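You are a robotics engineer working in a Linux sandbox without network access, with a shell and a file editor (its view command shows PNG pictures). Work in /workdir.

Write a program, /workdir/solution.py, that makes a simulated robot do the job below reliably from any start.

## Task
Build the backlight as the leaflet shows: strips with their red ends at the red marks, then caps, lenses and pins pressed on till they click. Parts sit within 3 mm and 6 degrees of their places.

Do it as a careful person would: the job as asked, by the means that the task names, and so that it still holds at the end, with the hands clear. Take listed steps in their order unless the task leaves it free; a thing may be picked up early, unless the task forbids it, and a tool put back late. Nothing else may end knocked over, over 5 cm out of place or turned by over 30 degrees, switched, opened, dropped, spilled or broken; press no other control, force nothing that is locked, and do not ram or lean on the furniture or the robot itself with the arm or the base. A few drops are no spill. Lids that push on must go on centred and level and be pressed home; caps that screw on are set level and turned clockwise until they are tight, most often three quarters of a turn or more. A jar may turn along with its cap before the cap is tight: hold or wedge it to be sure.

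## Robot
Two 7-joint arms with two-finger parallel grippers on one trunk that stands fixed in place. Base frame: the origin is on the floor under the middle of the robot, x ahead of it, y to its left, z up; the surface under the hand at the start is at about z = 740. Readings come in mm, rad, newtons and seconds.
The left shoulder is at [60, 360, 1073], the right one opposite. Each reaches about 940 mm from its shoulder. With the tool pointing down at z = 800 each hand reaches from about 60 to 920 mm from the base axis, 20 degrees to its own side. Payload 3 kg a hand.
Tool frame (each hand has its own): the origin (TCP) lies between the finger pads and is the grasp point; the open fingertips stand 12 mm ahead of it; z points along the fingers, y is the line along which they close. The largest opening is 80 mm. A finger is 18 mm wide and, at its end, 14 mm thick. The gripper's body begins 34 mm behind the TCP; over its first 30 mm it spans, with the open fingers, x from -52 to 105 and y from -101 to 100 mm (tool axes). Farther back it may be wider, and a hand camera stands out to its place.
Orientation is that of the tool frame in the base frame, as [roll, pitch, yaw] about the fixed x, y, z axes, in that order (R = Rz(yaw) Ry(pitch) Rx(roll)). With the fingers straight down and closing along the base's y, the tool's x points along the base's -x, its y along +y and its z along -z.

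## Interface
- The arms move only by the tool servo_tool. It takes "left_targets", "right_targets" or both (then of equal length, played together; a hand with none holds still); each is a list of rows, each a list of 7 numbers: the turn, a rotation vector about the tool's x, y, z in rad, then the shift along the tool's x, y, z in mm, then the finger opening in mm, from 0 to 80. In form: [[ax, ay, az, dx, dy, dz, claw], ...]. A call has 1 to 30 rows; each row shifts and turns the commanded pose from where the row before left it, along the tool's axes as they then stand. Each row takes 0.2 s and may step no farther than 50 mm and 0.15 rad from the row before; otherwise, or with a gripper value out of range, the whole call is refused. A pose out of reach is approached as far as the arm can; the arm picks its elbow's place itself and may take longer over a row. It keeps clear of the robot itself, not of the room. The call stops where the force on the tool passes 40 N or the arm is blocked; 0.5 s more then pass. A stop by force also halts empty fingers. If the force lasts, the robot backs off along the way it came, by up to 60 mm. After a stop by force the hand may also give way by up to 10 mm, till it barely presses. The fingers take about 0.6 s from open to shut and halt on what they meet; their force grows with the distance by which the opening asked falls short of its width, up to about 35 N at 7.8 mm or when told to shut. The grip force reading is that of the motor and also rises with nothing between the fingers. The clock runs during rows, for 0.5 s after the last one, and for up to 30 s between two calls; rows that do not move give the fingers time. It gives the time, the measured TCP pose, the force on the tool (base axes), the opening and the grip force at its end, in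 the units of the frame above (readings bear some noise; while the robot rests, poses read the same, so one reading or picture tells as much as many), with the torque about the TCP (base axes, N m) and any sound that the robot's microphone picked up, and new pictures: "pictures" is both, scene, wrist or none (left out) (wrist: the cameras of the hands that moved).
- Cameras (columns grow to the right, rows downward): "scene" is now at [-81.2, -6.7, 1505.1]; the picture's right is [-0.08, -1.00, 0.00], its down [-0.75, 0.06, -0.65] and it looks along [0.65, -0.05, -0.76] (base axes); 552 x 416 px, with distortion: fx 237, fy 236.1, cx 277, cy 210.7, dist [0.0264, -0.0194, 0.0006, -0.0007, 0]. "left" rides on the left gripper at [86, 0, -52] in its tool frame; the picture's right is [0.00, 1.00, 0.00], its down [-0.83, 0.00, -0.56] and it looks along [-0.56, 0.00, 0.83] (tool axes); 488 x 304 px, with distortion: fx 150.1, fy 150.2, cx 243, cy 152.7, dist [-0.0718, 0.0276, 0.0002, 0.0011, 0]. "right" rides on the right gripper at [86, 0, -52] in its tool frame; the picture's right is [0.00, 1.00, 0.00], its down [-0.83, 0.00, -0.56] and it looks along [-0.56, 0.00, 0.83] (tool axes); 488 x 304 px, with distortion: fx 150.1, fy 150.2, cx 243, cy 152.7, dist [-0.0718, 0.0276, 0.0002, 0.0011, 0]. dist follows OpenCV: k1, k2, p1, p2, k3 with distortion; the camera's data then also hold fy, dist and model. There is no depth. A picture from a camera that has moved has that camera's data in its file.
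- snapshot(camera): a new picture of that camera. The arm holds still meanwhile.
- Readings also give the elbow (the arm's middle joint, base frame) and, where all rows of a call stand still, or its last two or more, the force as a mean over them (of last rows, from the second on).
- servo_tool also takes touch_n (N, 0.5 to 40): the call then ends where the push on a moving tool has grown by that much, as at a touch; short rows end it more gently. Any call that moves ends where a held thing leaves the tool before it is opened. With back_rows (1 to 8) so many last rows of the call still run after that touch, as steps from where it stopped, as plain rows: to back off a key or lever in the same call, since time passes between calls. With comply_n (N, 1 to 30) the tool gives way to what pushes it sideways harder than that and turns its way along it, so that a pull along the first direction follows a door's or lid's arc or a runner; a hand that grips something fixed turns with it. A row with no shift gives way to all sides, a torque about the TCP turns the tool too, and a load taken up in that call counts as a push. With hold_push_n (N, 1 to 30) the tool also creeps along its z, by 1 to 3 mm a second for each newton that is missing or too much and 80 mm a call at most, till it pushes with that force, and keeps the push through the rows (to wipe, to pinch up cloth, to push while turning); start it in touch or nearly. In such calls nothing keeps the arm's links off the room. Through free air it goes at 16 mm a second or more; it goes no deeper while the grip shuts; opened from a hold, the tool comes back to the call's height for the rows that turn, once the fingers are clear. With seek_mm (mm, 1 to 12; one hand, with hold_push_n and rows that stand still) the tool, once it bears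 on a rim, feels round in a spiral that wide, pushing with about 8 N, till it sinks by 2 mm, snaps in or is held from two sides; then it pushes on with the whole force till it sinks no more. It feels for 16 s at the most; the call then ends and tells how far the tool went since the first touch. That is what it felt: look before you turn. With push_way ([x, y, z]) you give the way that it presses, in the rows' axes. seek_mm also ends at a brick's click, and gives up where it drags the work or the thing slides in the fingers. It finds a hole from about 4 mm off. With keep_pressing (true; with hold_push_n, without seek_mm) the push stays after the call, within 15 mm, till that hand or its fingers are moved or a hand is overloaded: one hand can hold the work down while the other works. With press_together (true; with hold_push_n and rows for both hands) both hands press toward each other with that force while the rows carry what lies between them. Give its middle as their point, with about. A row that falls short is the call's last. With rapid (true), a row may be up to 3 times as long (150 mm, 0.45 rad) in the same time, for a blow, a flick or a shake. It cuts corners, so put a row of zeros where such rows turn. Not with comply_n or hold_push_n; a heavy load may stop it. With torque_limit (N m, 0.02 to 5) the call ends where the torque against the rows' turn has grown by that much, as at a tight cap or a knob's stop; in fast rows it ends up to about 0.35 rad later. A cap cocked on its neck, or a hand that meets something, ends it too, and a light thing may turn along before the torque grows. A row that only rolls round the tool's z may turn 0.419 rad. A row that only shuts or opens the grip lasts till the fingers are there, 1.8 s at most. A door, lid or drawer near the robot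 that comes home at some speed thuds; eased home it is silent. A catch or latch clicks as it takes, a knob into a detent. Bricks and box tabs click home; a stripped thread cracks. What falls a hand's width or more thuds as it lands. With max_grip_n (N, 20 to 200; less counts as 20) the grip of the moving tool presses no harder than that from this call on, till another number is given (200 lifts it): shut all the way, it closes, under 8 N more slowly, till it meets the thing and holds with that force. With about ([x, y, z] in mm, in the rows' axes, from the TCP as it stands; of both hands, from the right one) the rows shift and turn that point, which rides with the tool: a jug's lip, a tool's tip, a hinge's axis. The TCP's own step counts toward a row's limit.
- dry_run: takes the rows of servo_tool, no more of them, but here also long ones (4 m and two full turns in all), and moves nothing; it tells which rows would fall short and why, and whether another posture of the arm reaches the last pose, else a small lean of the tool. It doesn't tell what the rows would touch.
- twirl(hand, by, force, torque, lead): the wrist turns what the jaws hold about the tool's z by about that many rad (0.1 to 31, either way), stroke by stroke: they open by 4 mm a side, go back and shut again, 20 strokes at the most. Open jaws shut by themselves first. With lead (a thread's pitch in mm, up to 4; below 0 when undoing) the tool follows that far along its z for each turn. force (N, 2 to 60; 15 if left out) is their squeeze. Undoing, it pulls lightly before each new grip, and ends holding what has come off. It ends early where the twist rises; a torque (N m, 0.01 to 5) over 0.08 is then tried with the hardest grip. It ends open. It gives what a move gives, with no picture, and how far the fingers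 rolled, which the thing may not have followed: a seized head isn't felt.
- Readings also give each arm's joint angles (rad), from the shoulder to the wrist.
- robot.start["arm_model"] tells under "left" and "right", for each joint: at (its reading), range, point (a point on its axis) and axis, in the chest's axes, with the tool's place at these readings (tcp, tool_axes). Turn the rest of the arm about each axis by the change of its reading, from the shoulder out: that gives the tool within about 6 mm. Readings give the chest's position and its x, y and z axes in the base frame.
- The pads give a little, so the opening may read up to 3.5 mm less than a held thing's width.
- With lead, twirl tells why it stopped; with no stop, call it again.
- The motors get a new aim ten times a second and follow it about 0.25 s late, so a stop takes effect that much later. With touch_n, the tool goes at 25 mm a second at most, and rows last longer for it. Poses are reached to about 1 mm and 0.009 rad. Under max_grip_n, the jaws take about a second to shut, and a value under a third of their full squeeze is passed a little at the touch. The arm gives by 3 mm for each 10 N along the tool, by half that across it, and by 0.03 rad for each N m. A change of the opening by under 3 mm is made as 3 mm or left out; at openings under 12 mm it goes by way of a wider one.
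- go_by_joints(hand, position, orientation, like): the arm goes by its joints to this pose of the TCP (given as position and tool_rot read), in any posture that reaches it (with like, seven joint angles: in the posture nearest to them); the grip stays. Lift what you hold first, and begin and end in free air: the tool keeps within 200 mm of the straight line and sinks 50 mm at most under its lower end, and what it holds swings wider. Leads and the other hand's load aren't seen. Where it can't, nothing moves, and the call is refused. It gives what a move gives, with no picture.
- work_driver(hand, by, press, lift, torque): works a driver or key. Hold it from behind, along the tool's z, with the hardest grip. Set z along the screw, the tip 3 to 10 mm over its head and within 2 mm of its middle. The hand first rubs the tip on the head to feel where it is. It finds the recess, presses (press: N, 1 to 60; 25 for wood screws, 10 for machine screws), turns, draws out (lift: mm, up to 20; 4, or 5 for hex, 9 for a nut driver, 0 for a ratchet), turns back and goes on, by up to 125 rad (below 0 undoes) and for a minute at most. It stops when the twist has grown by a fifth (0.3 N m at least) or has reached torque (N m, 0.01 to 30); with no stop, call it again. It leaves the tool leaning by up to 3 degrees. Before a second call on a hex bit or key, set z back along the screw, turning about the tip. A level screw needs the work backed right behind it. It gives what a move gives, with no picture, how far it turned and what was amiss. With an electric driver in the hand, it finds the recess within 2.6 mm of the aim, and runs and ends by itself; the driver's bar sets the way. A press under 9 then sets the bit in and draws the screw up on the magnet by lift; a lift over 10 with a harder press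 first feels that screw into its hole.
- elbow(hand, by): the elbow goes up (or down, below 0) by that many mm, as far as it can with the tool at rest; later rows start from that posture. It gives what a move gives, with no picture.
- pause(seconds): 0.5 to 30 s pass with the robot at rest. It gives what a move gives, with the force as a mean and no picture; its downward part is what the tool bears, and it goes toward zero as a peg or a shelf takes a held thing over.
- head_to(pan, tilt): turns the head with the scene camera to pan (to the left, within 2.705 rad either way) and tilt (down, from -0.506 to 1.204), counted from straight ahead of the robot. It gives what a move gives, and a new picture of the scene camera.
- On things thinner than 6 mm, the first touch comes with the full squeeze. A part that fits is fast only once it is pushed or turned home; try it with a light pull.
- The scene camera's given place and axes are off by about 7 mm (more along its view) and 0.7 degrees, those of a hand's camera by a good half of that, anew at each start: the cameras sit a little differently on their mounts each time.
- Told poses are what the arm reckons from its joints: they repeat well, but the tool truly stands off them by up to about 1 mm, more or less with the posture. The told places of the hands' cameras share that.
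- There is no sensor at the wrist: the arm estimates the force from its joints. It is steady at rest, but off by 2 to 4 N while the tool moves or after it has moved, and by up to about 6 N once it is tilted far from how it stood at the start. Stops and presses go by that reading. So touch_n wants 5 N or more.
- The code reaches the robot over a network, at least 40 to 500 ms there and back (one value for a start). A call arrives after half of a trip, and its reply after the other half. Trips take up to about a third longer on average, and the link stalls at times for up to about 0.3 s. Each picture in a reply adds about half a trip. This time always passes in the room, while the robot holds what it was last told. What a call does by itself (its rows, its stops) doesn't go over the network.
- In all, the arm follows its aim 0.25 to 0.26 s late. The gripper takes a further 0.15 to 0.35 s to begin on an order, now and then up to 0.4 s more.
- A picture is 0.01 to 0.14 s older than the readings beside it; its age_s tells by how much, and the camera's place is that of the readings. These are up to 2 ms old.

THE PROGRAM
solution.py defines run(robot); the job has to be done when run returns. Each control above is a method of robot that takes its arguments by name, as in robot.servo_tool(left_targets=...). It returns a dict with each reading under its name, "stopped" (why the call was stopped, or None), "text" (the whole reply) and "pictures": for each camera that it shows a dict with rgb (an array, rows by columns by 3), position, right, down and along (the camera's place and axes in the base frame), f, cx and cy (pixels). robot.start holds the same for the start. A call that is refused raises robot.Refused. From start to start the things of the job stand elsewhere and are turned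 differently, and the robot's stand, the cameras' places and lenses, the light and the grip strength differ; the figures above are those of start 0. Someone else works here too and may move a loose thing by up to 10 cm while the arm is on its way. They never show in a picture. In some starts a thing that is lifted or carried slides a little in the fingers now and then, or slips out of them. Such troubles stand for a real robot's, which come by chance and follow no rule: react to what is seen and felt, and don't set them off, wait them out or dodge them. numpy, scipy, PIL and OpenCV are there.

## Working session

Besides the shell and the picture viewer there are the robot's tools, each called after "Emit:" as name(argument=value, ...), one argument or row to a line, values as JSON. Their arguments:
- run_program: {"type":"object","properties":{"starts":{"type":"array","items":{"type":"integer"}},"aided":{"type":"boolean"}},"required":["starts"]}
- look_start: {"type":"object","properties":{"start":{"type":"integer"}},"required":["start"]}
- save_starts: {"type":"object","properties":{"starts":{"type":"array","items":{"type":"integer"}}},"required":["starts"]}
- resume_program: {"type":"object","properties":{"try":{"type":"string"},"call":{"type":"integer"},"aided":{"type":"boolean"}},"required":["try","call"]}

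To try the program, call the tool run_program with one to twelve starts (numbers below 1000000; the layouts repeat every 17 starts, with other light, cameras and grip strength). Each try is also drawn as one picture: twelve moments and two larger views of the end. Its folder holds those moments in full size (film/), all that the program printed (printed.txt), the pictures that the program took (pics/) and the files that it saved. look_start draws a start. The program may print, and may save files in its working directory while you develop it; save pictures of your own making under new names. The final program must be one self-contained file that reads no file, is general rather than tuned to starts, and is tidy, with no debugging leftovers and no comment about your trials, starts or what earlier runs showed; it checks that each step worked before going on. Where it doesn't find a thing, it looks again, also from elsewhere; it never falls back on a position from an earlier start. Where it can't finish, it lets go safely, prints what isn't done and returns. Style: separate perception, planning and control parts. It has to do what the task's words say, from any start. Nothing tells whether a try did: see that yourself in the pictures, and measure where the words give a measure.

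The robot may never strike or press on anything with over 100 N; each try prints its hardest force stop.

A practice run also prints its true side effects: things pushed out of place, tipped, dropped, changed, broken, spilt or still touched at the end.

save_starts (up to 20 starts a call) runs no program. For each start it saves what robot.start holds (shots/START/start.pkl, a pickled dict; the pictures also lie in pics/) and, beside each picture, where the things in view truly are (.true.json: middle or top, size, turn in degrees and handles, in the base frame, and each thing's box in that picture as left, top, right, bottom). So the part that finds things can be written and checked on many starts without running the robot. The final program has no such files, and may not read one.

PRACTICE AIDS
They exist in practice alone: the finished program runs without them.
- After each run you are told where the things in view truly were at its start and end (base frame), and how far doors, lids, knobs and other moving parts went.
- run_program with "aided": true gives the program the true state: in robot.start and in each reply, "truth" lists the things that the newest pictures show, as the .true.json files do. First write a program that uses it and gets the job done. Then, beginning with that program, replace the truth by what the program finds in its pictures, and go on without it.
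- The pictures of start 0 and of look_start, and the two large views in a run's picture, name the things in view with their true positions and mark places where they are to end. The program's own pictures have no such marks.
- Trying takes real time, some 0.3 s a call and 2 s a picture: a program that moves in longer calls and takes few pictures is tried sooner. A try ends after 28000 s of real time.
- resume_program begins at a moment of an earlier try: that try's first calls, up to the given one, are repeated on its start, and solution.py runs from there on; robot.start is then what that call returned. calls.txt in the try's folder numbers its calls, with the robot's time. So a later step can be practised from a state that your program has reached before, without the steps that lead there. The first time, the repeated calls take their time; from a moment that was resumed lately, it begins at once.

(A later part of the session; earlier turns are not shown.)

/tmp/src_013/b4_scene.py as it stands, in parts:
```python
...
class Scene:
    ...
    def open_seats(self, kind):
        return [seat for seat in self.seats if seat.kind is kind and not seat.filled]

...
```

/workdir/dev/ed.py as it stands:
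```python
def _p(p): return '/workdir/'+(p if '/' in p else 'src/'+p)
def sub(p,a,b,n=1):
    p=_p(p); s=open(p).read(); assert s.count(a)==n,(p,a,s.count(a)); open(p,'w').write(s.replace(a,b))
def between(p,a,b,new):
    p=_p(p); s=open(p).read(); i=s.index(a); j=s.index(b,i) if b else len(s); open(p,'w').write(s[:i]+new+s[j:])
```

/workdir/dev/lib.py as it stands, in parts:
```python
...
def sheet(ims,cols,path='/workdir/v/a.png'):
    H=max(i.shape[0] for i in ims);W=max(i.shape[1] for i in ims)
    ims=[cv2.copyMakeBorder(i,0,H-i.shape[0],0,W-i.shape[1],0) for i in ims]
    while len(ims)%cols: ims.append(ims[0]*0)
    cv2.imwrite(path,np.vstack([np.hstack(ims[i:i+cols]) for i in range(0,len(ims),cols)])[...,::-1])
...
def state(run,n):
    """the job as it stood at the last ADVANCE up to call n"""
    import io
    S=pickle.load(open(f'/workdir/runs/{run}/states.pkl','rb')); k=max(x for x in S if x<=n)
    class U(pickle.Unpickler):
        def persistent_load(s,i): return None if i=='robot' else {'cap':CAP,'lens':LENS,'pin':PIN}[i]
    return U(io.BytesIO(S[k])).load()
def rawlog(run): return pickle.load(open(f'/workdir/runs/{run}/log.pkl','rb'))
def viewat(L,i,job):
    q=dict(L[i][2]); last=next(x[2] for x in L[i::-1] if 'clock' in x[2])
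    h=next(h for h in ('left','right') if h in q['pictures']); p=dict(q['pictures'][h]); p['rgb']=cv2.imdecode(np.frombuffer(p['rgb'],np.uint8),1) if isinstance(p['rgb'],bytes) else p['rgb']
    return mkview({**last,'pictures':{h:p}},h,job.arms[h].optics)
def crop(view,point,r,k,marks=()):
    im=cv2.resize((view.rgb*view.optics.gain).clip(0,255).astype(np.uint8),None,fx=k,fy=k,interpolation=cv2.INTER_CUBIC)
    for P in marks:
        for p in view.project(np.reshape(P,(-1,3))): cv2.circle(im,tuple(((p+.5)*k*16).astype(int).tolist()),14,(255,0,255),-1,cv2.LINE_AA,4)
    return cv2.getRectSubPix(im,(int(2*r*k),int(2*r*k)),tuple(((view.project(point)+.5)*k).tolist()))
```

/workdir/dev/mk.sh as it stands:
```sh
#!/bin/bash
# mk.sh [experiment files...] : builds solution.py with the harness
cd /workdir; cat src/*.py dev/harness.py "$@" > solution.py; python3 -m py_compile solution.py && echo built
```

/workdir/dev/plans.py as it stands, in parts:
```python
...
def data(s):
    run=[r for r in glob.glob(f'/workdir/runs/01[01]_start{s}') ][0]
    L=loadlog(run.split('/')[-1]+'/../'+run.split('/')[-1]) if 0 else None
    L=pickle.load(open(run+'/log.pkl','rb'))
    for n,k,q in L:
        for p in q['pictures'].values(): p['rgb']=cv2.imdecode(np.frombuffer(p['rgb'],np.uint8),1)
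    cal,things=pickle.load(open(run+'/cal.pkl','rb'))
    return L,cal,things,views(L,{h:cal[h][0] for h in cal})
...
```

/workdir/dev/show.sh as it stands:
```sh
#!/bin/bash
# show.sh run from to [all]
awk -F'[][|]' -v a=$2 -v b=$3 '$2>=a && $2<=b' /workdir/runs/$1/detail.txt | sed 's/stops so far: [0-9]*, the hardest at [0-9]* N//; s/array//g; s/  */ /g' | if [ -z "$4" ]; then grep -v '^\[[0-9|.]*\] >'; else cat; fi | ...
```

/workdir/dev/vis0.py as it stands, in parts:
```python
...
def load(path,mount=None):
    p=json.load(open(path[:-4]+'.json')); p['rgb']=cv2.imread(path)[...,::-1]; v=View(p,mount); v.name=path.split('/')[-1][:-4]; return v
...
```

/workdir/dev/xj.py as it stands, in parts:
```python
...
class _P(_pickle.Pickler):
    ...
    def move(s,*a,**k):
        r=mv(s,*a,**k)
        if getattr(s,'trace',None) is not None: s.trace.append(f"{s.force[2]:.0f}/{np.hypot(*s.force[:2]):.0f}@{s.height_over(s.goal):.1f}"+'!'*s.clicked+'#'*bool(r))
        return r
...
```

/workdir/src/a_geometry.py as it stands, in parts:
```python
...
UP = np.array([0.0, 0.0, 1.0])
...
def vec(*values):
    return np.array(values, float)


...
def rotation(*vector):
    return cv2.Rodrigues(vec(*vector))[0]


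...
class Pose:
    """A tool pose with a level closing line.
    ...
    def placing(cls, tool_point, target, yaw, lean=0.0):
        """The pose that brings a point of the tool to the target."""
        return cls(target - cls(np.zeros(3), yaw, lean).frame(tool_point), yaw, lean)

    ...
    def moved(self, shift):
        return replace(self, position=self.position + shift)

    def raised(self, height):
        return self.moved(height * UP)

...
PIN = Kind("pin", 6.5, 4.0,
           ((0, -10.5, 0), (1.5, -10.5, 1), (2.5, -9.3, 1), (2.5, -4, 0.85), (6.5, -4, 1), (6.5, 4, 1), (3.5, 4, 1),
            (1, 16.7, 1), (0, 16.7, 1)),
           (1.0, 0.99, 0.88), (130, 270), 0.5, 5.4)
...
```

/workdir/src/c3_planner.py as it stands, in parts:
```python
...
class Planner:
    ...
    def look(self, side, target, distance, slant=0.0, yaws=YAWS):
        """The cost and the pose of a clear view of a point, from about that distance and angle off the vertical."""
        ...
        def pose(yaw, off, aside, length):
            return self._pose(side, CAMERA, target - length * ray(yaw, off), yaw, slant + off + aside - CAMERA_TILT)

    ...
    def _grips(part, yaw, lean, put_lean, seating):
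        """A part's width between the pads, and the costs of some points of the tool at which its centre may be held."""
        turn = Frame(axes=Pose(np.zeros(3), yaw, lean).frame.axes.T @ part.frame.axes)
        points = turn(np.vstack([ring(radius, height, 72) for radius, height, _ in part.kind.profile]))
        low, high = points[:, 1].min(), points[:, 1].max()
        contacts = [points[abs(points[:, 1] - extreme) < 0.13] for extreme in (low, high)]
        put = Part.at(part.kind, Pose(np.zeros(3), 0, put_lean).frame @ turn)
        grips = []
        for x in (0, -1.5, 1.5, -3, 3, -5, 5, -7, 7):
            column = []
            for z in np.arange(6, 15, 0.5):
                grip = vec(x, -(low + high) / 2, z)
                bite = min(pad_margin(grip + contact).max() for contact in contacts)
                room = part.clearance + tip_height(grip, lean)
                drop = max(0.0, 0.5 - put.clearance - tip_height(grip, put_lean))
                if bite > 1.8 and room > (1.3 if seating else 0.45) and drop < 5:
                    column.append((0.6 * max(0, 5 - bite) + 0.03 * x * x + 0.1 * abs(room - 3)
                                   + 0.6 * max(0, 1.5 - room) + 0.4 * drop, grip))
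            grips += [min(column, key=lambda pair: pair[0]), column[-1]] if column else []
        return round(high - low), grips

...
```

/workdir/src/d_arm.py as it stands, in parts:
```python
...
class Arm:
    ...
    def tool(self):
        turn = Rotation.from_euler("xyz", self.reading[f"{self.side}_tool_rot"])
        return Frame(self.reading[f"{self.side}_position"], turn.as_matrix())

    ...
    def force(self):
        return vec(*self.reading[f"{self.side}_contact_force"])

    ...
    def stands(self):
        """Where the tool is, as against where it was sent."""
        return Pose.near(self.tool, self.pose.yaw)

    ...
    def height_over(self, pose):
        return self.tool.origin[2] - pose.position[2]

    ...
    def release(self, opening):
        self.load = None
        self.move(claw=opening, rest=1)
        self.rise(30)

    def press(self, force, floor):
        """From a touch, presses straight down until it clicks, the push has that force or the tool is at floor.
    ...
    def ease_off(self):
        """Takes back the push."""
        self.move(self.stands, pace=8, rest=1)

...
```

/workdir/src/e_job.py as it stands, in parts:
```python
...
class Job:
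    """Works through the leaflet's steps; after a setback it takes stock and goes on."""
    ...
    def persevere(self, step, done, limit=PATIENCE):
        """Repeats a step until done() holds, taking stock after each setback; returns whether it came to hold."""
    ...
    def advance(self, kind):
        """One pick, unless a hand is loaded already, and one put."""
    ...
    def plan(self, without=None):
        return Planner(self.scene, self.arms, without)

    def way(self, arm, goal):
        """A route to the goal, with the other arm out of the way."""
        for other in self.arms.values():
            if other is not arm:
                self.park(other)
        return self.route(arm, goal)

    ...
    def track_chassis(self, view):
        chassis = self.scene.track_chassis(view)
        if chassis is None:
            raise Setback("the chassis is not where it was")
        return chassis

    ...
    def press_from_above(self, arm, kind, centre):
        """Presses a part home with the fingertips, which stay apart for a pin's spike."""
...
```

```bash
cd /workdir; python3 dev/seats.py 013 "e['kind']=='pin'" | cut -c1-170; cat > /tmp/p1.py <<'E'
import sys; sys.path.insert(0,'/workdir/dev')
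from lib import *
import re
ims=[]
for s in (17,18,20,23,24,26):
    run=f'015_start{s}'; L=rawlog(run); D=open(f'/workdir/runs/{run}/detail.txt').read()
    n=int(re.search(r'\[(\d+)\|[\d.]+\] MAP',D)[1])
    job=state(run,n)
    i=next(i for i in range(n+1,len(L)) if L[i][2]['pictures'])
    v=viewat(L,i,job); 
    g=[m for m in re.finditer(r'\[(\d+)\|[\d.]+\] +grip \S+ \[(.*?)\]',D) if int(m[1])<n][-1]; grip=np.array(g[2].split(),float)
    ims.append(crop(v,v.tool(grip+vec(0,0,12)),30,6))
    # after the release
sheet(ims,3)
E
python3 /tmp/p1.py
```

```text
17 266 pin l 611,-51 y0 l0 3.7 9/7@3.6 11/4@3.0 12/4@2.9 S-1/1@0.7!
17 299 pin l 517,-16 y60 l0 6.0 8/3@5.3 11/4@5.1 13/4@4.9 S7/4@5.3
17 309 pin l 515,-18 y60 l0 6.4 8/4@5.5 12/5@5.1 14/6@5.0 S6/7@5.3
17 344 pin l 515,-20 y60 l0 6.4 9/3@5.6 12/4@5.3 14/5@5.1 S8/4@5.3
17 354 pin l 512,-20 y60 l0 6.0 9/5@4.9 11/5@4.8 13/4@4.7 S7/1@5.1
17 389 pin l 509,-20 y60 l0 5.9 9/5@5.5 11/5@5.4 13/6@5.2 S6/7@5.5
17 399 pin l 508,-23 y60 l0 6.5 10/3@5.7 11/4@5.6 12/3@5.4 S7/6@5.5
17 435 pin l 508,-26 y60 l0 6.0 9/6@5.6 11/3@5.3 13/4@5.2 S7/1@5.2
17 445 pin l 505,-26 y60 l0 6.0 8/2@5.3 12/4@5.1 13/3@4.9 S9/6@5.2
18 435 pin l 560,-74 y0 l0 5.9 10/4@4.9 10/3@4.8 12/2@4.6 S7/6@3.5 15/5@-0.0!
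18 461 pin l 470,-35 y-165 l0 6.1 12/2@6.1 12/1@6.1 14/2@6.1 S10/5@4.7
18 471 pin l 472,-34 y-165 l0 6.0 12/3@6.0 12/1@6.0 14/2@6.0 S-1/2@6.5
18 503 pin l 472,-34 y-165 l0 5.5 10/4@5.1 13/5@5.0 12/1@5.0 S10/5@4.9
18 513 pin l 470,-35 y-165 l0 5.4 10/2@5.0 12/1@4.8 12/1@4.8 S9/3@4.7
19 301 pin l 726,26 y15 l0 5.7 8/3@5.2 11/1@4.4 11/2@4.3 S8/6@3.3 17/6@2.4 22/6@-0.3!
19 336 pin l 666,-53 y-90 l0 5.2 8/3@4.8 12/5@4.5 12/4@4.5 S7/4@3.6
19 346 pin l 663,-55 y-90 l0 5.3 9/3@5.1 11/3@4.6 12/3@4.6 S6/5@2.9 17/7@2.8 23/5@-0.3!
21 416 pin l 606,-91 y-90 l0 3.9 8/5@3.2 10/4@2.7 11/3@2.4 16/3@-0.2!
23 490 pin l 597,-53 y-15 l0 6.6 8/1@5.7 11/3@5.5 12/4@5.2 S9/5@5.4
23 500 pin l 596,-56 y-15 l0 6.1 9/8@5.6 10/5@5.3 12/5@5.1 S6/6@5.4
30 360 pin l 593,-43 y-90 l0 5.6 10/2@4.9 11/2@4.9 11/3@4.2 S8/4@3.0 14/5@0.5!
30 408 pin l 658,31 y-30 l0 5.2 12/6@5.1 11/4@5.1 13/4@5.0 S9/3@4.7
30 418 pin l 654,31 y-30 l0 6.0 9/4@5.4 11/4@5.2 11/4@5.2 S9/4@3.7
30 457 pin l 627,50 y-15 l0 5.0 7/4@4.7 12/5@4.3 13/6@4.1 S9/3@2.7 23/5@2.2 24/4@-0.2!
31 382 pin l 658,20 y-165 l0 6.3 8/2@5.5 11/3@5.2 11/2@5.1 S8/6@3.7
31 392 pin l 656,18 y-165 l0 5.8 9/4@4.8 11/2@4.6 11/2@4.6 S10/3@3.1 2/2@0.4!#
31 419 pin l 751,-27 y-60 l0 5.7 9/5@5.3 10/2@5.2 12/3@5.0 S8/7@4.8
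31 429 pin l 748,-27 y-60 l0 5.3 10/3@5.1 11/4@4.9 12/3@4.8 S9/5@4.3
31 458 pin l 749,-27 y15 l0 4.9 9/5@4.8 11/4@4.7 12/3@4.5 S5/5@4.3
31 468 pin l 748,-29 y15 l0 5.4 8/4@5.2 10/3@5.0 13/4@4.6 S6/7@4.5
```

View /workdir/v/a.png

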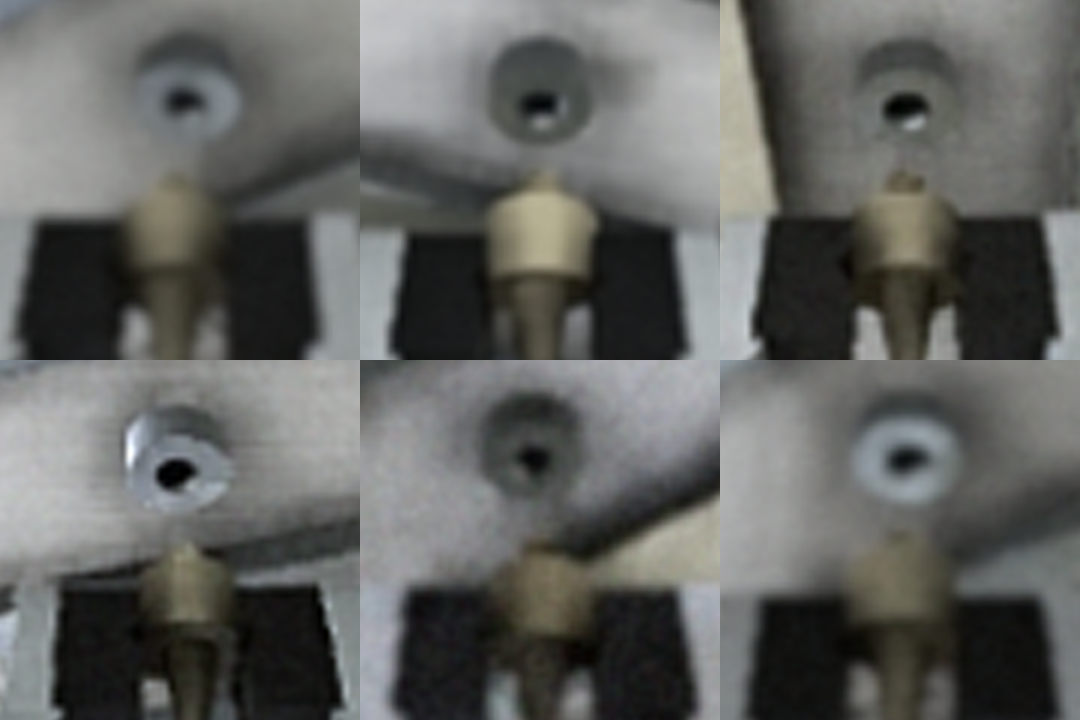

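```bash
cd /workdir; for a in "17 252 266" "18 169 186" "20 150 183" "23 155 182" "23 235 251" "28 178 200" "28 252 287" "31 186 250"; do set -- $a; echo "== $1"; dev/show.sh 015_start$1 $2 $3 | grep -v "PRESS\|chassis\|ADVANCE" | cut -c1-140; done
```

```text
== 17
[253|509.5] INSPECT right gone T cap d[-86.7 -38. -11.7] t0 y-83.0
[256|522.4] examine 2 pin[467.9 292.2 747.3] t85 y-63 q [0.92, 0.81] T pin d[ 2.1 -4.2 -1.3] t90 y25.0
[256|522.4] INSPECT left pin[467.9 292.2 747.3] t85 y-63 T pin d[ 2.1 -4.2 -1.3] t90 y25.0
[257|527.6] examine 3 pin[467.7 292.3 747.1] t90 y-64 q [0.92, 0.8, 0.91] T pin d[ 2.3 -4.3 -1.1] t90 y25.0
[258|531.0] lower left (472,284,756.6 y-63 l-45) over 0.4 xy [0.4 0.5] yaw -0.11 F [ 0.9 2.8 -0.2] CLICK
[259|532.6] grip 11.2 [-0.4 0. 13.6] put lean 40
[262|541.6] lower left (608,305,768.2 y-90 l40) over -0.3 xy [-0.3 -0.3] yaw 0.07 F [0.2 1.7 0.9] 
[264|544.8] SET DOWN
[266|550.9] !! Not done: strip at (0, -60), strip at (0, 0), pin at (-40, 30)
[266|550.9] !! clock cap
== 18
[169|354.9] !! RESULT lens True
[171|362.1] examine 2 pin[521.3 283.3 746.9] t85 y-54 q [0.88, 0.84] T pin d[ 0.7 -2.3 -0.9] t90 y-145.0
[171|362.1] INSPECT left pin[521.3 283.3 746.9] t85 y-54 T pin d[ 0.7 -2.3 -0.9] t90 y-145.0
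[172|367.2] examine 3 pin[521.2 283.5 746.7] t90 y-56 q [0.89, 0.85, 0.9] T pin d[ 0.8 -2.5 -0.7] t90 y-145.0
[173|370.8] lower left (527,276,756.3 y-54 l-45) over 0.2 xy [0.1 0.9] yaw -0.05 F [ 0. -1.6 2.6] CLICK
[174|372.3] grip 11.2 [-0.6 0. 13.2] put lean 40
[177|381.6] lower left (655,283,767.7 y-75 l40) over 0.4 xy [-0.6 0.1] yaw -0.25 F [0. 1.2 0.7] touch 
[179|384.6] SET DOWN
[181|389.9] INSPECT left pin[657.7 273.7 756.2] t0 y0 T pin d[-0.7 1.3 3.8] t0 y120.0
[182|393.1] examine 2 pin[657.6 273.3 756.7] t0 y0 q [0.97, 0.92] T pin d[-0.6 1.7 3.3] t0 y120.0
[183|395.7] lower left (658,273,767.7 y-75 l0) over 0.5 xy [ 0.2 -0.1] yaw 0.31 F [-0.6 0.7 2.7] 
[184|397.4] grip 11.2 [ 0.2 0. 11.5] seating
== 20
[150|347.1] !! RESULT lens True
[152|355.2] examine 2 pin[457.7 219. 746.8] t90 y11 q [0.9, 0.9] T pin d[ 2.3 -1. -0.8] t90 y11.0
[152|355.2] INSPECT left pin[457.7 219. 746.8] t90 y11 T pin d[ 2.3 -1. -0.8] t90 y11.0
[155|371.9] examine 2 pin[456.4 217.3 746.9] t90 y11 q [0.89, 0.87] T pin d[ 3.6 0.7 -0.9] t90 y11.0
[156|377.2] examine 3 pin[456.4 217.3 747. ] t90 y11 q [0.89, 0.87, 0.87] T pin d[ 3.6 0.7 -1. ] t90 y11.0
[157|380.8] lower right (456,217,755.0 y11 l0) over 0.2 xy [-0.7 -0.2] yaw 0.09 F [-1. 0.9 -1.2] CLICK
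[158|382.3] grip 11.5 [-0.8 0. 8.2] put lean 0
[161|395.4] lower right (440,199,755.0 y60 l0) over 0.3 xy [-0.1 -0.2] yaw 0.08 F [-0.3 1.3 -1.5] 
[163|398.9] SET DOWN
[169|420.0] examine 2 pin[439.3 202.1 746.5] t90 y60 q [0.89, 0.71] T pin d[ 0.7 1.9 -0.5] t90 y150.0
[169|420.0] INSPECT left pin[439.3 202.1 746.5] t90 y60 T pin d[ 0.7 1.9 -0.5] t90 y150.0
[171|426.3] examine 3 pin[439.3 201.7 747. ] t95 y61 q [0.88, 0.72, 0.58] T pin d[ 0.7 2.3 -1. ] t90 y150.0
[172|429.6] lower left (444,209,756.8 y-120 l35) over 0.3 xy [ 0.5 -0.3] yaw 0.03 F [-1.2 0.5 1.8] CLICK
[173|431.3] grip 11.2 [-1.4 0. 13.2] put lean -50
[176|440.2] lower left (608,389,767.4 y-105 l-50) over -0.0 xy [ 0.3 -0.6] yaw 0.04 F [1.9 1.6 3.5] 
[178|443.3] SET DOWN
[179|446.1] INSPECT left pin[609.1 397.3 756.3] t0 y0 T pin d[-1.1 -1.3 3.7] t0 y-120.0
[180|449.2] examine 2 pin[608.8 396.9 756.8] t0 y0 q [0.97, 0.91] T pin d[-0.8 -0.9 3.2] t0 y-120.0
[181|451.9] lower left (609,397,767.8 y-90 l0) over -0.0 xy [-0.3 0.2] yaw 0.01 F [ 0.3 -0.2 0.7] 
[182|453.4] grip 11.5 [-0.2 0. 11. ] seating
== 23
[155|336.3] !! RESULT lens True
[157|345.1] examine 2 pin[489.3 221.2 745.9] t90 y-15 q [0.88, 0.87] T pin d[ 3.7 -0.2 0.1] t90 y75.0
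[157|345.1] INSPECT left pin[489.3 221.2 745.9] t90 y-15 T pin d[ 3.7 -0.2 0.1] t90 y75.0
[158|350.6] examine 3 pin[489.3 221.1 746. ] t90 y-15 q [0.88, 0.87, 0.47] T pin d[ 3.7 -0.1 0. ] t90 y75.0
[159|353.9] lower left (491,221,754.3 y-195 l10) over 0.4 xy [ 0.2 -0.1] yaw -0.33 F [-0.1 1.3 0.3] CLICK
[160|355.4] grip 11.6 [-0.1 0. 8.9] put lean 10
[164|368.8] lower left (481,239,754.5 y-225 l10) over -0.2 xy [ 0.5 -0.2] yaw -0.11 F [-0.5 -0.2 0.1] 
[166|371.8] SET DOWN
[168|380.4] examine 2 pin[480.2 239.4 745.9] t90 y-46 q [0.88, 0.86] T pin d[ 2.8 -2.4 0.1] t90 y45.0
[168|380.4] INSPECT left pin[480.2 239.4 745.9] t90 y-46 T pin d[ 2.8 -2.4 0.1] t90 y45.0
[169|386.7] examine 3 pin[480.1 239.3 745.9] t90 y-46 q [0.88, 0.86, 0.47] T pin d[ 2.9 -2.3 0.1] t90 y45.0
[170|389.9] lower left (484,235,757.4 y-226 l35) over 0.2 xy [ 0.8 -0.4] yaw -0.3 F [-0.2 0.3 -1.1] 
[171|391.4] grip 11.3 [ 0.9 0. 13.6] put lean -50
[174|401.7] lower left (603,235,766.4 y-120 l-50) over -0.0 xy [-0.4 0.1] yaw 0.13 F [ 0.5 0.9 -0.3] 
[176|404.5] SET DOWN
[177|407.0] INSPECT left pin[607.5 243.8 755.3] t0 y0 T pin d[0.5 1.2 4.7] t0 y-136.0
[178|410.0] examine 2 pin[607.3 243.6 755.8] t0 y0 q [0.95, 0.88] T pin d[0.7 1.4 4.2] t0 y-136.0
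[179|412.6] lower left (607,244,766.8 y-120 l0) over -0.1 xy [-0.3 0.2] yaw 0.1 F [-1.2 0. 0.5] 
[180|414.1] grip 11.3 [-0.1 0. 10.9] seating
== 23
[235|494.2] !! RESULT pin True
[237|501.1] examine 2 pin[610.8 343.1 747. ] t70 y-61 q [0.9, 0.87] T pin d[ 2.2 -2.1 2. ] t64 y89.0
[237|501.1] INSPECT left pin[610.8 343.1 747. ] t70 y-61 T pin d[ 2.2 -2.1 2. ] t64 y89.0
[237|501.1] !! Trying again: a pin can't be taken.
[250|536.6] SURVEY 739.3 {'cha': (571, -7, -28), 'lea': (872, -20, -6), 'hol': (676, 269, 0), 'boa': (643, -406, 9), 'rac': (663, -267, 2)} 
[251|547.7] !! Not done: strip at (0, -60), strip at (0, 0), pin at (-40, 30)
[251|547.7] !! clock cap
== 28
[178|350.9] !! RESULT lens True
[180|357.0] examine 2 pin[555.3 62.2 746.7] t85 y158 q [0.91, 0.9] T pin d[-2.3 1.8 -0.7] t90 y-111.0
[180|357.0] INSPECT left pin[555.3 62.2 746.7] t85 y158 T pin d[-2.3 1.8 -0.7] t90 y-111.0
[183|372.9] examine 2 pin[555.4 62.7 747. ] t85 y160 q [0.91, 0.9] T pin d[-2.4 1.3 -1. ] t90 y-111.0
[184|375.9] lower right (548,66,756.6 y158 l-40) over 0.0 xy [-0.5 -0.1] yaw 0.26 F [ 1.8 1.9 -0.3] CLICK
[185|377.3] grip 11.3 [ 0.3 0. 12.8] put lean 41
[191|391.0] lower right (674,161,767.7 y90 l41) over 7.4 xy [ 0.6 -0. ] yaw -0.26 F [-1.5 -2.7 -1.6] touch 
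[198|398.8] lower right (674,162,767.7 y90 l41) over 7.3 xy [0.4 0.9] yaw -0.32 F [ 0. -1.9 0.2] touch 
== 28
[257|471.9] lower right (548,66,756.6 y158 l-40) over -0.1 xy [ 0.2 -0.2] yaw 0.05 F [ 0.8 1.1 -0.5] 
[259|474.5] !! Trying again: the pin did not go into the holder.
[272|508.5] SURVEY 740.2 {'cha': (635, -151, 173), 'lea': (880, -140, -2), 'hol': (744, 210, 11), 'boa': (668, -505, 0), 'rac': (665, -364, 
[273|519.9] INSPECT right gone T cap d[ -25.2 -176.3 -20. ] t0 y25.0
[275|526.9] examine 2 pin[474.7 66.9 746.5] t90 y-64 q [0.91, 0.9] T pin d[78.3 -3.9 -0.5] t90 y-111.0
[275|526.9] INSPECT right pin[474.7 66.9 746.5] t90 y-64 T pin d[78.3 -3.9 -0.5] t90 y-111.0
[278|539.0] examine 2 pin[475.3 66.2 746.7] t90 y-64 q [0.93, 0.91] T pin d[ 1.7 -2.2 -0.7] t90 y25.0
[279|541.7] lower left (479,59,756.6 y-64 l-45) over -0.0 xy [-0.3 0.1] yaw -0.17 F [-1.9 1. 0.6] CLICK
[280|543.1] grip 11.3 [-1.6 0. 12.3] put lean 41
[283|552.4] lower left (671,231,767.7 y-90 l41) over -0.7 xy [-0.4 0.4] yaw -0.03 F [1. 3.7 0.4] 
[285|555.2] SET DOWN
[287|560.6] !! Not done: strip at (0, 0), strip at (0, 60), pin at (-40, 30), pin at (40, -30)
[287|560.6] !! clock cap
== 31
[186|370.9] !! RESULT lens True
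[188|377.0] examine 2 pin[557.9 229.9 746.8] t95 y-26 q [0.91, 0.87] T pin d[ 3.1 -2.9 -0.8] t90 y-27.0
[188|377.0] INSPECT left pin[557.9 229.9 746.8] t95 y-26 T pin d[ 3.1 -2.9 -0.8] t90 y-27.0
[189|382.1] examine 3 pin[558.4 229.7 746.5] t90 y-28 q [0.9, 0.87, 0.94] T pin d[ 2.6 -2.7 -0.5] t90 y-27.0
[190|385.3] lower left (566,226,755.7 y-26 l-50) over -0.2 xy [0.4 0.3] yaw -0.36 F [0.9 0.2 0. ] CLICK
[191|386.8] grip 11.1 [-1.2 0. 12.6] put lean 41
[195|397.0] lower left (707,253,767.3 y-75 l41) over 4.7 xy [-0.3 -0.4] yaw -0.03 F [2. 0.6 0.9] touch 
[200|403.2] lower left (708,252,767.3 y-75 l41) over 4.7 xy [-0. -0.3] yaw -0.11 F [0.6 1.6 1.1] touch 
[204|408.5] lower left (707,255,767.3 y-75 l41) over -0.6 xy [-0.1 -0.7] yaw -0.09 F [0.5 0.7 1.5] 
[206|411.5] SET DOWN
[208|416.9] INSPECT left pin[712. 245.6 755.8] t0 y0 T pin d[-1. -0.6 4.2] t0 y68.0
[209|419.9] examine 2 pin[711.9 245.1 756.3] t0 y0 q [0.95, 0.9] T pin d[-0.9 -0.1 3.7] t0 y68.0
[210|422.5] lower left (712,245,767.3 y-75 l0) over -0.4 xy [ 0.1 -0.3] yaw 0.42 F [ 1. -0.2 0.6] 
[211|424.0] grip 11.3 [ 0.3 0. 10.6] seating
[212|425.5] !! Trying again: the left hand lost its load.
[225|457.8] SURVEY 739.8 {'cha': (695, -1, -170), 'lea': (972, -92, 8), 'hol': (781, 271, 0), 'boa': (768, -405, 0), 'rac': (690, -251, 0)} 
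[229|477.3] examine 2 pin[736.9 156.4 746.5] t90 y-54 q [0.89, 0.86] T pin d[ 2.1 -3.4 -0.5] t90 y35.0
[229|477.3] INSPECT left pin[736.9 156.4 746.5] t90 y-54 T pin d[ 2.1 -3.4 -0.5] t90 y35.0
[230|483.2] examine 3 pin[737.2 156.5 746.6] t90 y-56 q [0.89, 0.86, 0.9] T pin d[ 1.8 -3.5 -0.6] t90 y35.0
[231|486.4] lower left (737,157,754.6 y-54 l0) over 0.4 xy [0.2 0.5] yaw -0.12 F [ 0.6 -0.8 0. ] 
[232|487.9] grip 11.4 [-0.2 0. 8.4] put lean 0
[235|496.5] lower left (640,160,754.7 y0 l0) over -0.1 xy [0.1 0.3] yaw 0.09 F [ 0.1 -0.6 0.6] touch 
[237|499.5] SET DOWN
[239|506.2] examine 2 pin[641. 160.8 746.4] t90 y2 q [0.91, 0.8] T lens d[ 44. -103.8 10.6] t0 y-113.0
[239|506.2] INSPECT left pin[641. 160.8 746.4] t90 y2 T lens d[ 44. -103.8 10.6] t0 y-113.0
[241|517.3] examine 3 pin[640.9 160.5 746.9] t95 y2 q [0.91, 0.8, 0.47] T pin d[ 3.1 -0.5 -0.9] t90 y90.0
[242|520.5] lower left (650,161,756.7 y-178 l35) over -0.7 xy [-0.1 -0.1] yaw 0.11 F [0. 0.4 0.3] 
[243|522.0] grip 11.3 [-1.8 0. 12.3] put lean -50
[247|532.8] lower left (708,290,766.9 y-120 l-50) over 0.6 xy [ 0.1 -0.5] yaw -0.11 F [ 0.6 -0.7 2.7] 
[249|535.7] SET DOWN
[250|540.7] !! Not done: strip at (0, 0), strip at (0, 60), pin at (-40, 30), pin at (40, -30)
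[250|540.7] !! clock cap
```

```bash
cd /workdir; python3 - <<'E'
import sys; sys.path.insert(0,'dev')
from ed import *
sub('c3_planner.py','0.6 * max(0, 5 - bite)','0.6 * max(0, 5 + 1.5 * seating - bite)')
E
cat > dev/xq.py <<'E'
def scenario(rec,job):
    log=rec.say; maps=[]
    def seat_part(self,arm):
        part, grip, transfer = arm.load.part, arm.load.hold.origin, arm.load.transfer
        k=part.kind
        seat, put = self.plan().seat(arm.side, k, grip, transfer.put_lean)[1]
        transfer.seating = False
        chassis = self.track_chassis(arm.look(self.way(arm, put.raised(self.HOVER)))); pics=[rec.n]
        arm.clicked = False
        put=Pose.placing(grip, chassis(seat.point), put.yaw, put.lean); arm.goal=put
        arm.look([put.raised(12)]); pics.append(rec.n)
        R=rotation(0,0,put.yaw); off=arm.pose.position-arm.stands.position; data=[]
        def probe(x,y):
            g=put.moved(R@vec(x,y,0)+off)
            arm.move(replace(arm.pose,position=vec(*arm.pose.position[:2],g.position[2]+8.7)),g.raised(8.6),g.raised(3.9),pace=2.5,rest=1)
            d=(arm.tool.origin-put.position)@R; data.append((x,y,*d,*(arm.force@R)))
        for j,y in enumerate((0,.9,-.9,1.8,-1.8)):
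            for x in (-2.7,-1.8,-.9,0,.9,1.8,2.7)[::1-2*(j%2)]:
                if not arm.clicked: probe(x,y)
        x0,y0=min(data,key=lambda d:d[4])[:2]
        for y in (-.45,0,.45):
            for x in (-.45,0,.45):
                if not arm.clicked: probe(x0+x,y0+y)
        best=min(data[-9:],key=lambda d:d[4])
        if not arm.clicked:
            arm.look([arm.pose.raised(5),put.raised(12)]); pics.append(rec.n)
            probe(*best[:2]); log('BEST',np.round(data[-1],1))
        maps.append(dict(data=data,pics=pics,put=put,grip=grip,seat=seat.point,chassis=chassis,side=arm.side)); _pickle.dump(maps,open('maps.pkl','wb'))
        arm.press(20,put.raised(-0.8)); arm.ease_off()
        centre = arm.tool(grip) - arm.height_over(put) * UP
        arm.release(transfer.width + 8)
        if not arm.clicked: self.press_from_above(arm, k, centre)
        print('RESULT',k.name,arm.clicked); seat.filled=True
    Job.seat_part=seat_part
    job.persevere(job.get_ready, lambda: all(arm.optics.calibrated for arm in job.arms.values()))
    sc=job.scene
    job.persevere(lambda: job.advance(PIN),lambda: not sc.open_seats(PIN),4)
CAP_CLOCK=400
E
dev/mk.sh dev/xj.py dev/xq.py
```

```text
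built
```

Emit:
run_program(
  starts=[17,18,19,24,26,30],
  aided=true,
)

```text
start 17: the program ran to its end; ended at 426 s after 182 calls; force stops 0; side effects: none; picture: runs/016_start17/film.png
truly, at the start (base frame, mm): backlight chassis middle [563.0, -34.0, 750.0], turned 17.0 degrees; diode strip middle [673.0, -222.0, 762.0], turned 0.0 degrees; diode strip middle [673.0, -272.0, 762.0], turned 0.0 degrees; diode strip middle [673.0, -322.0, 762.0], turned 0.0 degrees; retaining cap middle [761.0, -405.0, 757.0], turned -107.0 degrees; retaining cap middle [805.0, -533.0, 745.0], turned -76.0 degrees; retaining cap middle [707.0, -400.0, 757.0], turned -1.0 degrees; retaining cap middle [496.0, -370.0, 745.0], turned 28.0 degrees; diode lens middle [690.0, 357.0, 744.0], turned -50.0 degrees; diode lens middle [791.0, 376.0, 744.0], turned -75.0 degrees; diode lens middle [805.0, 232.0, 744.0], turned 5.0 degrees; diode lens middle [746.0, 380.0, 744.0], turned 30.0 degrees; diode lens middle [701.0, 270.0, 756.0], turned -90.0 degrees; diode lens middle [701.0, 228.0, 756.0], turned -90.0 degrees; diode lens middle [535.0, 255.0, 744.0], turned 78.0 degrees; diode lens middle [655.0, 270.0, 756.0], turned -90.0 degrees
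truly, at the end (base frame, mm): backlight chassis middle [560.0, -32.0, 750.0], turned 16.0 degrees; diode strip middle [673.0, -222.0, 762.0], turned 0.0 degrees; diode strip middle [673.0, -272.0, 762.0], turned 0.0 degrees; diode strip middle [673.0, -322.0, 762.0], turned 0.0 degrees; retaining cap middle [496.0, -370.0, 745.0], turned 28.0 degrees; retaining cap middle [562.0, -460.0, 745.0], turned -83.0 degrees; diode lens middle [791.0, 376.0, 744.0], turned -75.0 degrees; diode lens middle [805.0, 232.0, 744.0], turned 5.0 degrees; diode lens middle [746.0, 380.0, 744.0], turned 30.0 degrees; diode lens middle [700.0, 270.0, 756.0], turned -90.0 degrees; diode lens middle [700.0, 228.0, 756.0], turned -90.0 degrees; diode lens middle [535.0, 255.0, 744.0], turned 78.0 degrees; diode lens middle [654.0, 270.0, 756.0], turned -90.0 degrees; diode lens middle [653.0, 159.0, 744.0], turned 153.0 degrees; support pin middle [513.0, -15.0, 759.0], turned 15.0 degrees; support pin middle [594.0, -67.0, 750.0], turned -43.0 degrees
[94|250] RESULT pin False
[181|421] RESULT pin True
[182|426] Not done: strip at (0, -60), strip at (0, 0), strip at (0, 60), cap at (-118, -60), cap at (135, -60), cap at (-118, 0), cap at (135, 0), cap at (-118, 60), cap
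[182|426] wall 1167 calls 182

start 18: the program ran to its end; ended at 421 s after 186 calls; force stops 1, the hardest at 40 N; side effects: none; picture: runs/016_start18/film.png
truly, at the start (base frame, mm): backlight chassis middle [501.0, -53.0, 750.0], turned 11.0 degrees; diode strip middle [673.0, -222.0, 762.0], turned 0.0 degrees; diode strip middle [673.0, -272.0, 762.0], turned 0.0 degrees; diode strip middle [673.0, -322.0, 762.0], turned 0.0 degrees; retaining cap middle [780.0, -390.0, 745.0], turned -160.0 degrees; retaining cap middle [739.0, -506.0, 745.0], turned -44.0 degrees; retaining cap middle [676.0, -381.0, 757.0], turned -91.0 degrees; retaining cap middle [551.0, -495.0, 745.0], turned 125.0 degrees; retaining cap middle [499.0, -395.0, 745.0], turned -49.0 degrees; retaining cap middle [593.0, -547.0, 745.0], turned -174.0 degrees; diode lens middle [815.0, 360.0, 744.0], turned -74.0 degrees; diode lens middle [756.0, 177.0, 756.0], turned -124.0 degrees; diode lens middle [892.0, 254.0, 744.0], turned -84.0 degrees; diode lens middle [658.0, 426.0, 744.0], turned -85.0 degrees; diode lens middle [718.0, 203.0, 756.0], turned -124.0 degrees; diode lens middle [696.0, 130.0, 749.0], turned 142.0 degrees
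truly, at the end (base frame, mm): backlight chassis middle [501.0, -56.0, 750.0], turned 10.0 degrees; diode strip middle [673.0, -222.0, 762.0], turned 0.0 degrees; diode strip middle [673.0, -272.0, 762.0], turned 0.0 degrees; diode strip middle [673.0, -322.0, 762.0], turned 0.0 degrees; retaining cap middle [499.0, -395.0, 745.0], turned -49.0 degrees; diode lens middle [815.0, 360.0, 744.0], turned -74.0 degrees; diode lens middle [757.0, 176.0, 756.0], turned -124.0 degrees; diode lens middle [719.0, 202.0, 756.0], turned -124.0 degrees; diode lens middle [696.0, 130.0, 749.0], turned 142.0 degrees; diode lens middle [704.0, 263.0, 756.0], turned -124.0 degrees; diode lens middle [681.0, 228.0, 756.0], turned -124.0 degrees; diode lens middle [657.0, 193.0, 756.0], turned -124.0 degrees; support pin middle [456.0, -34.0, 759.0], turned 30.0 degrees; support pin middle [546.0, -78.0, 759.0], turned -118.0 degrees; cap board middle [676.0, -401.0, 746.0], turned -91.0 degrees; strip rest middle [673.0, -272.0, 749.0], turned -90.0 degrees
[100|253] RESULT pin True
[183|412] RESULT pin True
[186|421] Not done: strip at (0, -60), strip at (0, 0), strip at (0, 60), cap at (-118, -60), cap at (135, -60), cap at (-118, 0), cap at (135, 0), cap at (-118, 60), cap
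[186|421] wall 1195 calls 186

start 19: the program ran to its end; ended at 487 s after 216 calls; force stops 0; side effects: none; picture: runs/016_start19/film.png
truly, at the start (base frame, mm): backlight chassis middle [694.0, -14.0, 750.0], turned 89.0 degrees; diode strip middle [673.0, -222.0, 762.0], turned 0.0 degrees; diode strip middle [673.0, -272.0, 762.0], turned 0.0 degrees; diode strip middle [673.0, -322.0, 762.0], turned 0.0 degrees; retaining cap middle [663.0, -364.0, 757.0], turned 111.0 degrees; retaining cap middle [681.0, -462.0, 745.0], turned 157.0 degrees; retaining cap middle [622.0, -399.0, 757.0], turned -72.0 degrees; retaining cap middle [704.0, -488.0, 745.0], turned -65.0 degrees; diode lens middle [701.0, 312.0, 756.0], turned -90.0 degrees; diode lens middle [733.0, 276.0, 756.0], turned 81.0 degrees; diode lens middle [701.0, 228.0, 756.0], turned -90.0 degrees; diode lens middle [689.0, 358.0, 744.0], turned 71.0 degrees; diode lens middle [655.0, 270.0, 756.0], turned -90.0 degrees; diode lens middle [655.0, 228.0, 756.0], turned -90.0 degrees; support pin middle [742.0, 398.0, 746.0], turned 33.0 degrees; support pin middle [536.0, 212.0, 746.0], turned 177.0 degrees
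truly, at the end (base frame, mm): backlight chassis middle [692.0, -12.0, 750.0], turned 89.0 degrees; diode strip middle [673.0, -222.0, 762.0], turned 0.0 degrees; diode strip middle [673.0, -272.0, 762.0], turned 0.0 degrees; diode strip middle [673.0, -322.0, 762.0], turned 0.0 degrees; diode lens middle [819.0, 251.0, 744.0], turned 179.0 degrees; diode lens middle [700.0, 314.0, 756.0], turned -91.0 degrees; diode lens middle [698.0, 231.0, 756.0], turned -91.0 degrees; diode lens middle [653.0, 273.0, 756.0], turned -91.0 degrees; diode lens middle [715.0, 259.0, 756.0], turned -48.0 degrees; support pin middle [662.0, -52.0, 759.0], turned 104.0 degrees; support pin middle [540.0, 211.0, 746.0], turned 88.0 degrees; cap board middle [662.0, -396.0, 746.0], turned -92.0 degrees; strip rest middle [673.0, -272.0, 749.0], turned -90.0 degrees; lens holder middle [676.0, 273.0, 746.0], turned -91.0 degrees
[109|261] Trying again: the pin did not go into the holder.
[213|480] RESULT pin True
[216|487] Not done: strip at (0, -60), strip at (0, 0), strip at (0, 60), cap at (-118, -60), cap at (135, -60), cap at (-118, 0), cap at (135, 0), cap at (-118, 60), cap
[216|487] clock cap
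[216|487] wall 1310 calls 216

start 24: the program ran to its end; ended at 299 s after 120 calls; force stops 0; side effects: none; picture: runs/016_start24/film.png
truly, at the start (base frame, mm): backlight chassis middle [532.0, -157.0, 750.0], turned 174.0 degrees; diode strip middle [720.0, -326.0, 762.0], turned -1.0 degrees; diode strip middle [719.0, -376.0, 762.0], turned -1.0 degrees; diode strip middle [718.0, -426.0, 762.0], turned -1.0 degrees; retaining cap middle [650.0, -583.0, 745.0], turned -80.0 degrees; retaining cap middle [672.0, -480.0, 757.0], turned -92.0 degrees; retaining cap middle [656.0, -527.0, 757.0], turned 124.0 degrees; retaining cap middle [531.0, -484.0, 745.0], turned -86.0 degrees; retaining cap middle [527.0, -570.0, 745.0], turned -66.0 degrees; diode lens middle [734.0, 216.0, 756.0], turned 18.0 degrees; diode lens middle [748.0, 15.0, 744.0], turned -62.0 degrees; diode lens middle [681.0, 293.0, 744.0], turned -52.0 degrees; diode lens middle [692.0, 196.0, 756.0], turned -92.0 degrees; diode lens middle [691.0, 154.0, 756.0], turned -92.0 degrees; diode lens middle [666.0, 247.0, 756.0], turned -168.0 degrees; diode lens middle [640.0, 210.0, 756.0], turned 156.0 degrees
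truly, at the end (base frame, mm): backlight chassis middle [530.0, -161.0, 750.0], turned 175.0 degrees; diode strip middle [720.0, -326.0, 762.0], turned -1.0 degrees; diode strip middle [719.0, -376.0, 762.0], turned -1.0 degrees; diode strip middle [718.0, -426.0, 762.0], turned -1.0 degrees; retaining cap middle [531.0, -484.0, 745.0], turned -86.0 degrees; retaining cap middle [527.0, -570.0, 745.0], turned -66.0 degrees; diode lens middle [819.0, 230.0, 744.0], turned 129.0 degrees; diode lens middle [734.0, 216.0, 756.0], turned 18.0 degrees; diode lens middle [748.0, 15.0, 744.0], turned -62.0 degrees; diode lens middle [681.0, 293.0, 744.0], turned -52.0 degrees; diode lens middle [692.0, 196.0, 756.0], turned -92.0 degrees; diode lens middle [690.0, 154.0, 756.0], turned -92.0 degrees; diode lens middle [666.0, 247.0, 756.0], turned -168.0 degrees; diode lens middle [639.0, 210.0, 756.0], turned 156.0 degrees; diode lens middle [685.0, 93.0, 744.0], turned -4.0 degrees; support pin middle [618.0, 274.0, 748.0], turned 61.0 degrees
[102|238] RESULT pin False
[120|299] Not done: strip at (0, -60), strip at (0, 0), strip at (0, 60), cap at (-118, -60), cap at (135, -60), cap at (-118, 0), cap at (135, 0), cap at (-118, 60), cap
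[120|299] wall 870 calls 120

start 26: the program ran to its end; ended at 432 s after 175 calls; force stops 0; side effects: none; picture: runs/016_start26/film.png
truly, at the start (base frame, mm): backlight chassis middle [608.0, -80.0, 750.0], turned 2.0 degrees; diode strip middle [552.0, -246.0, 762.0], turned 3.0 degrees; diode strip middle [555.0, -296.0, 762.0], turned 3.0 degrees; diode strip middle [557.0, -346.0, 762.0], turned 3.0 degrees; retaining cap middle [794.0, -422.0, 757.0], turned -69.0 degrees; retaining cap middle [729.0, -563.0, 745.0], turned 30.0 degrees; retaining cap middle [748.0, -409.0, 757.0], turned -118.0 degrees; retaining cap middle [540.0, -561.0, 745.0], turned -18.0 degrees; retaining cap middle [514.0, -433.0, 745.0], turned -12.0 degrees; retaining cap middle [537.0, -476.0, 745.0], turned 26.0 degrees; diode lens middle [764.0, 347.0, 744.0], turned -152.0 degrees; diode lens middle [747.0, 220.0, 756.0], turned -90.0 degrees; diode lens middle [737.0, 110.0, 744.0], turned -56.0 degrees; diode lens middle [701.0, 262.0, 756.0], turned -90.0 degrees; diode lens middle [701.0, 220.0, 756.0], turned -90.0 degrees; diode lens middle [723.0, 163.0, 756.0], turned -121.0 degrees
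truly, at the end (base frame, mm): backlight chassis middle [607.0, -80.0, 750.0], turned 2.0 degrees; diode strip middle [552.0, -246.0, 762.0], turned 3.0 degrees; diode strip middle [555.0, -296.0, 762.0], turned 3.0 degrees; diode strip middle [557.0, -346.0, 762.0], turned 3.0 degrees; retaining cap middle [514.0, -433.0, 745.0], turned -12.0 degrees; diode lens middle [764.0, 347.0, 744.0], turned -152.0 degrees; diode lens middle [749.0, 220.0, 756.0], turned -89.0 degrees; diode lens middle [737.0, 110.0, 744.0], turned -56.0 degrees; diode lens middle [703.0, 261.0, 756.0], turned -89.0 degrees; diode lens middle [704.0, 219.0, 756.0], turned -89.0 degrees; diode lens middle [726.0, 163.0, 756.0], turned -120.0 degrees; diode lens middle [796.0, 181.0, 744.0], turned -94.0 degrees; diode lens middle [658.0, 219.0, 756.0], turned -89.0 degrees; diode lens middle [572.0, 77.0, 744.0], turned -107.0 degrees; support pin middle [555.0, -41.0, 750.0], turned -37.0 degrees; support pin middle [618.0, -127.0, 750.0], turned -65.0 degrees
[94|235] RESULT pin False
[162|389] Trying again: the left hand lost its load.
[175|432] Not done: strip at (0, -60), strip at (0, 0), strip at (0, 60), cap at (-118, -60), cap at (135, -60), cap at (-118, 0), cap at (135, 0), cap at (-118, 60), cap
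[175|432] clock cap
[175|432] wall 1164 calls 175

start 30: the program ran to its end; ended at 485 s after 214 calls; force stops 0; side effects: none; picture: runs/016_start30/film.png
truly, at the start (base frame, mm): backlight chassis middle [619.0, -9.0, 750.0], turned -93.0 degrees; diode strip middle [673.0, -221.0, 762.0], turned 1.0 degrees; diode strip middle [674.0, -271.0, 762.0], turned 1.0 degrees; diode strip middle [674.0, -321.0, 762.0], turned 1.0 degrees; retaining cap middle [690.0, -537.0, 745.0], turned 60.0 degrees; retaining cap middle [665.0, -502.0, 745.0], turned 152.0 degrees; retaining cap middle [507.0, -369.0, 745.0], turned 114.0 degrees; retaining cap middle [477.0, -415.0, 745.0], turned -33.0 degrees; diode lens middle [808.0, 371.0, 744.0], turned 24.0 degrees; diode lens middle [780.0, 173.0, 744.0], turned 18.0 degrees; diode lens middle [797.0, 213.0, 744.0], turned -106.0 degrees; diode lens middle [769.0, 428.0, 744.0], turned -131.0 degrees; diode lens middle [701.0, 270.0, 756.0], turned -90.0 degrees; diode lens middle [723.0, 176.0, 744.0], turned -95.0 degrees; diode lens middle [555.0, 249.0, 744.0], turned -135.0 degrees; diode lens middle [655.0, 270.0, 756.0], turned -90.0 degrees
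truly, at the end (base frame, mm): backlight chassis middle [618.0, -7.0, 750.0], turned -93.0 degrees; diode strip middle [673.0, -221.0, 762.0], turned 1.0 degrees; diode strip middle [674.0, -271.0, 762.0], turned 1.0 degrees; diode strip middle [674.0, -321.0, 762.0], turned 1.0 degrees; retaining cap middle [690.0, -537.0, 745.0], turned 60.0 degrees; retaining cap middle [665.0, -502.0, 745.0], turned 152.0 degrees; retaining cap middle [507.0, -369.0, 745.0], turned 114.0 degrees; retaining cap middle [477.0, -415.0, 745.0], turned -33.0 degrees; diode lens middle [808.0, 371.0, 744.0], turned 24.0 degrees; diode lens middle [780.0, 173.0, 744.0], turned 18.0 degrees; diode lens middle [797.0, 213.0, 744.0], turned -106.0 degrees; diode lens middle [769.0, 428.0, 744.0], turned -131.0 degrees; diode lens middle [699.0, 270.0, 756.0], turned -90.0 degrees; diode lens middle [653.0, 270.0, 756.0], turned -90.0 degrees; diode lens middle [653.0, 228.0, 756.0], turned -90.0 degrees; support pin middle [637.0, 41.0, 750.0], turned -8.0 degrees
[114|277] RESULT pin True
[211|479] RESULT pin False
[214|485] Not done: strip at (0, -60), strip at (0, 0), strip at (0, 60), cap at (-118, -60), cap at (135, -60), cap at (-118, 0), cap at (135, 0), cap at (-118, 60), cap
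[214|485] wall 1324 calls 214
```

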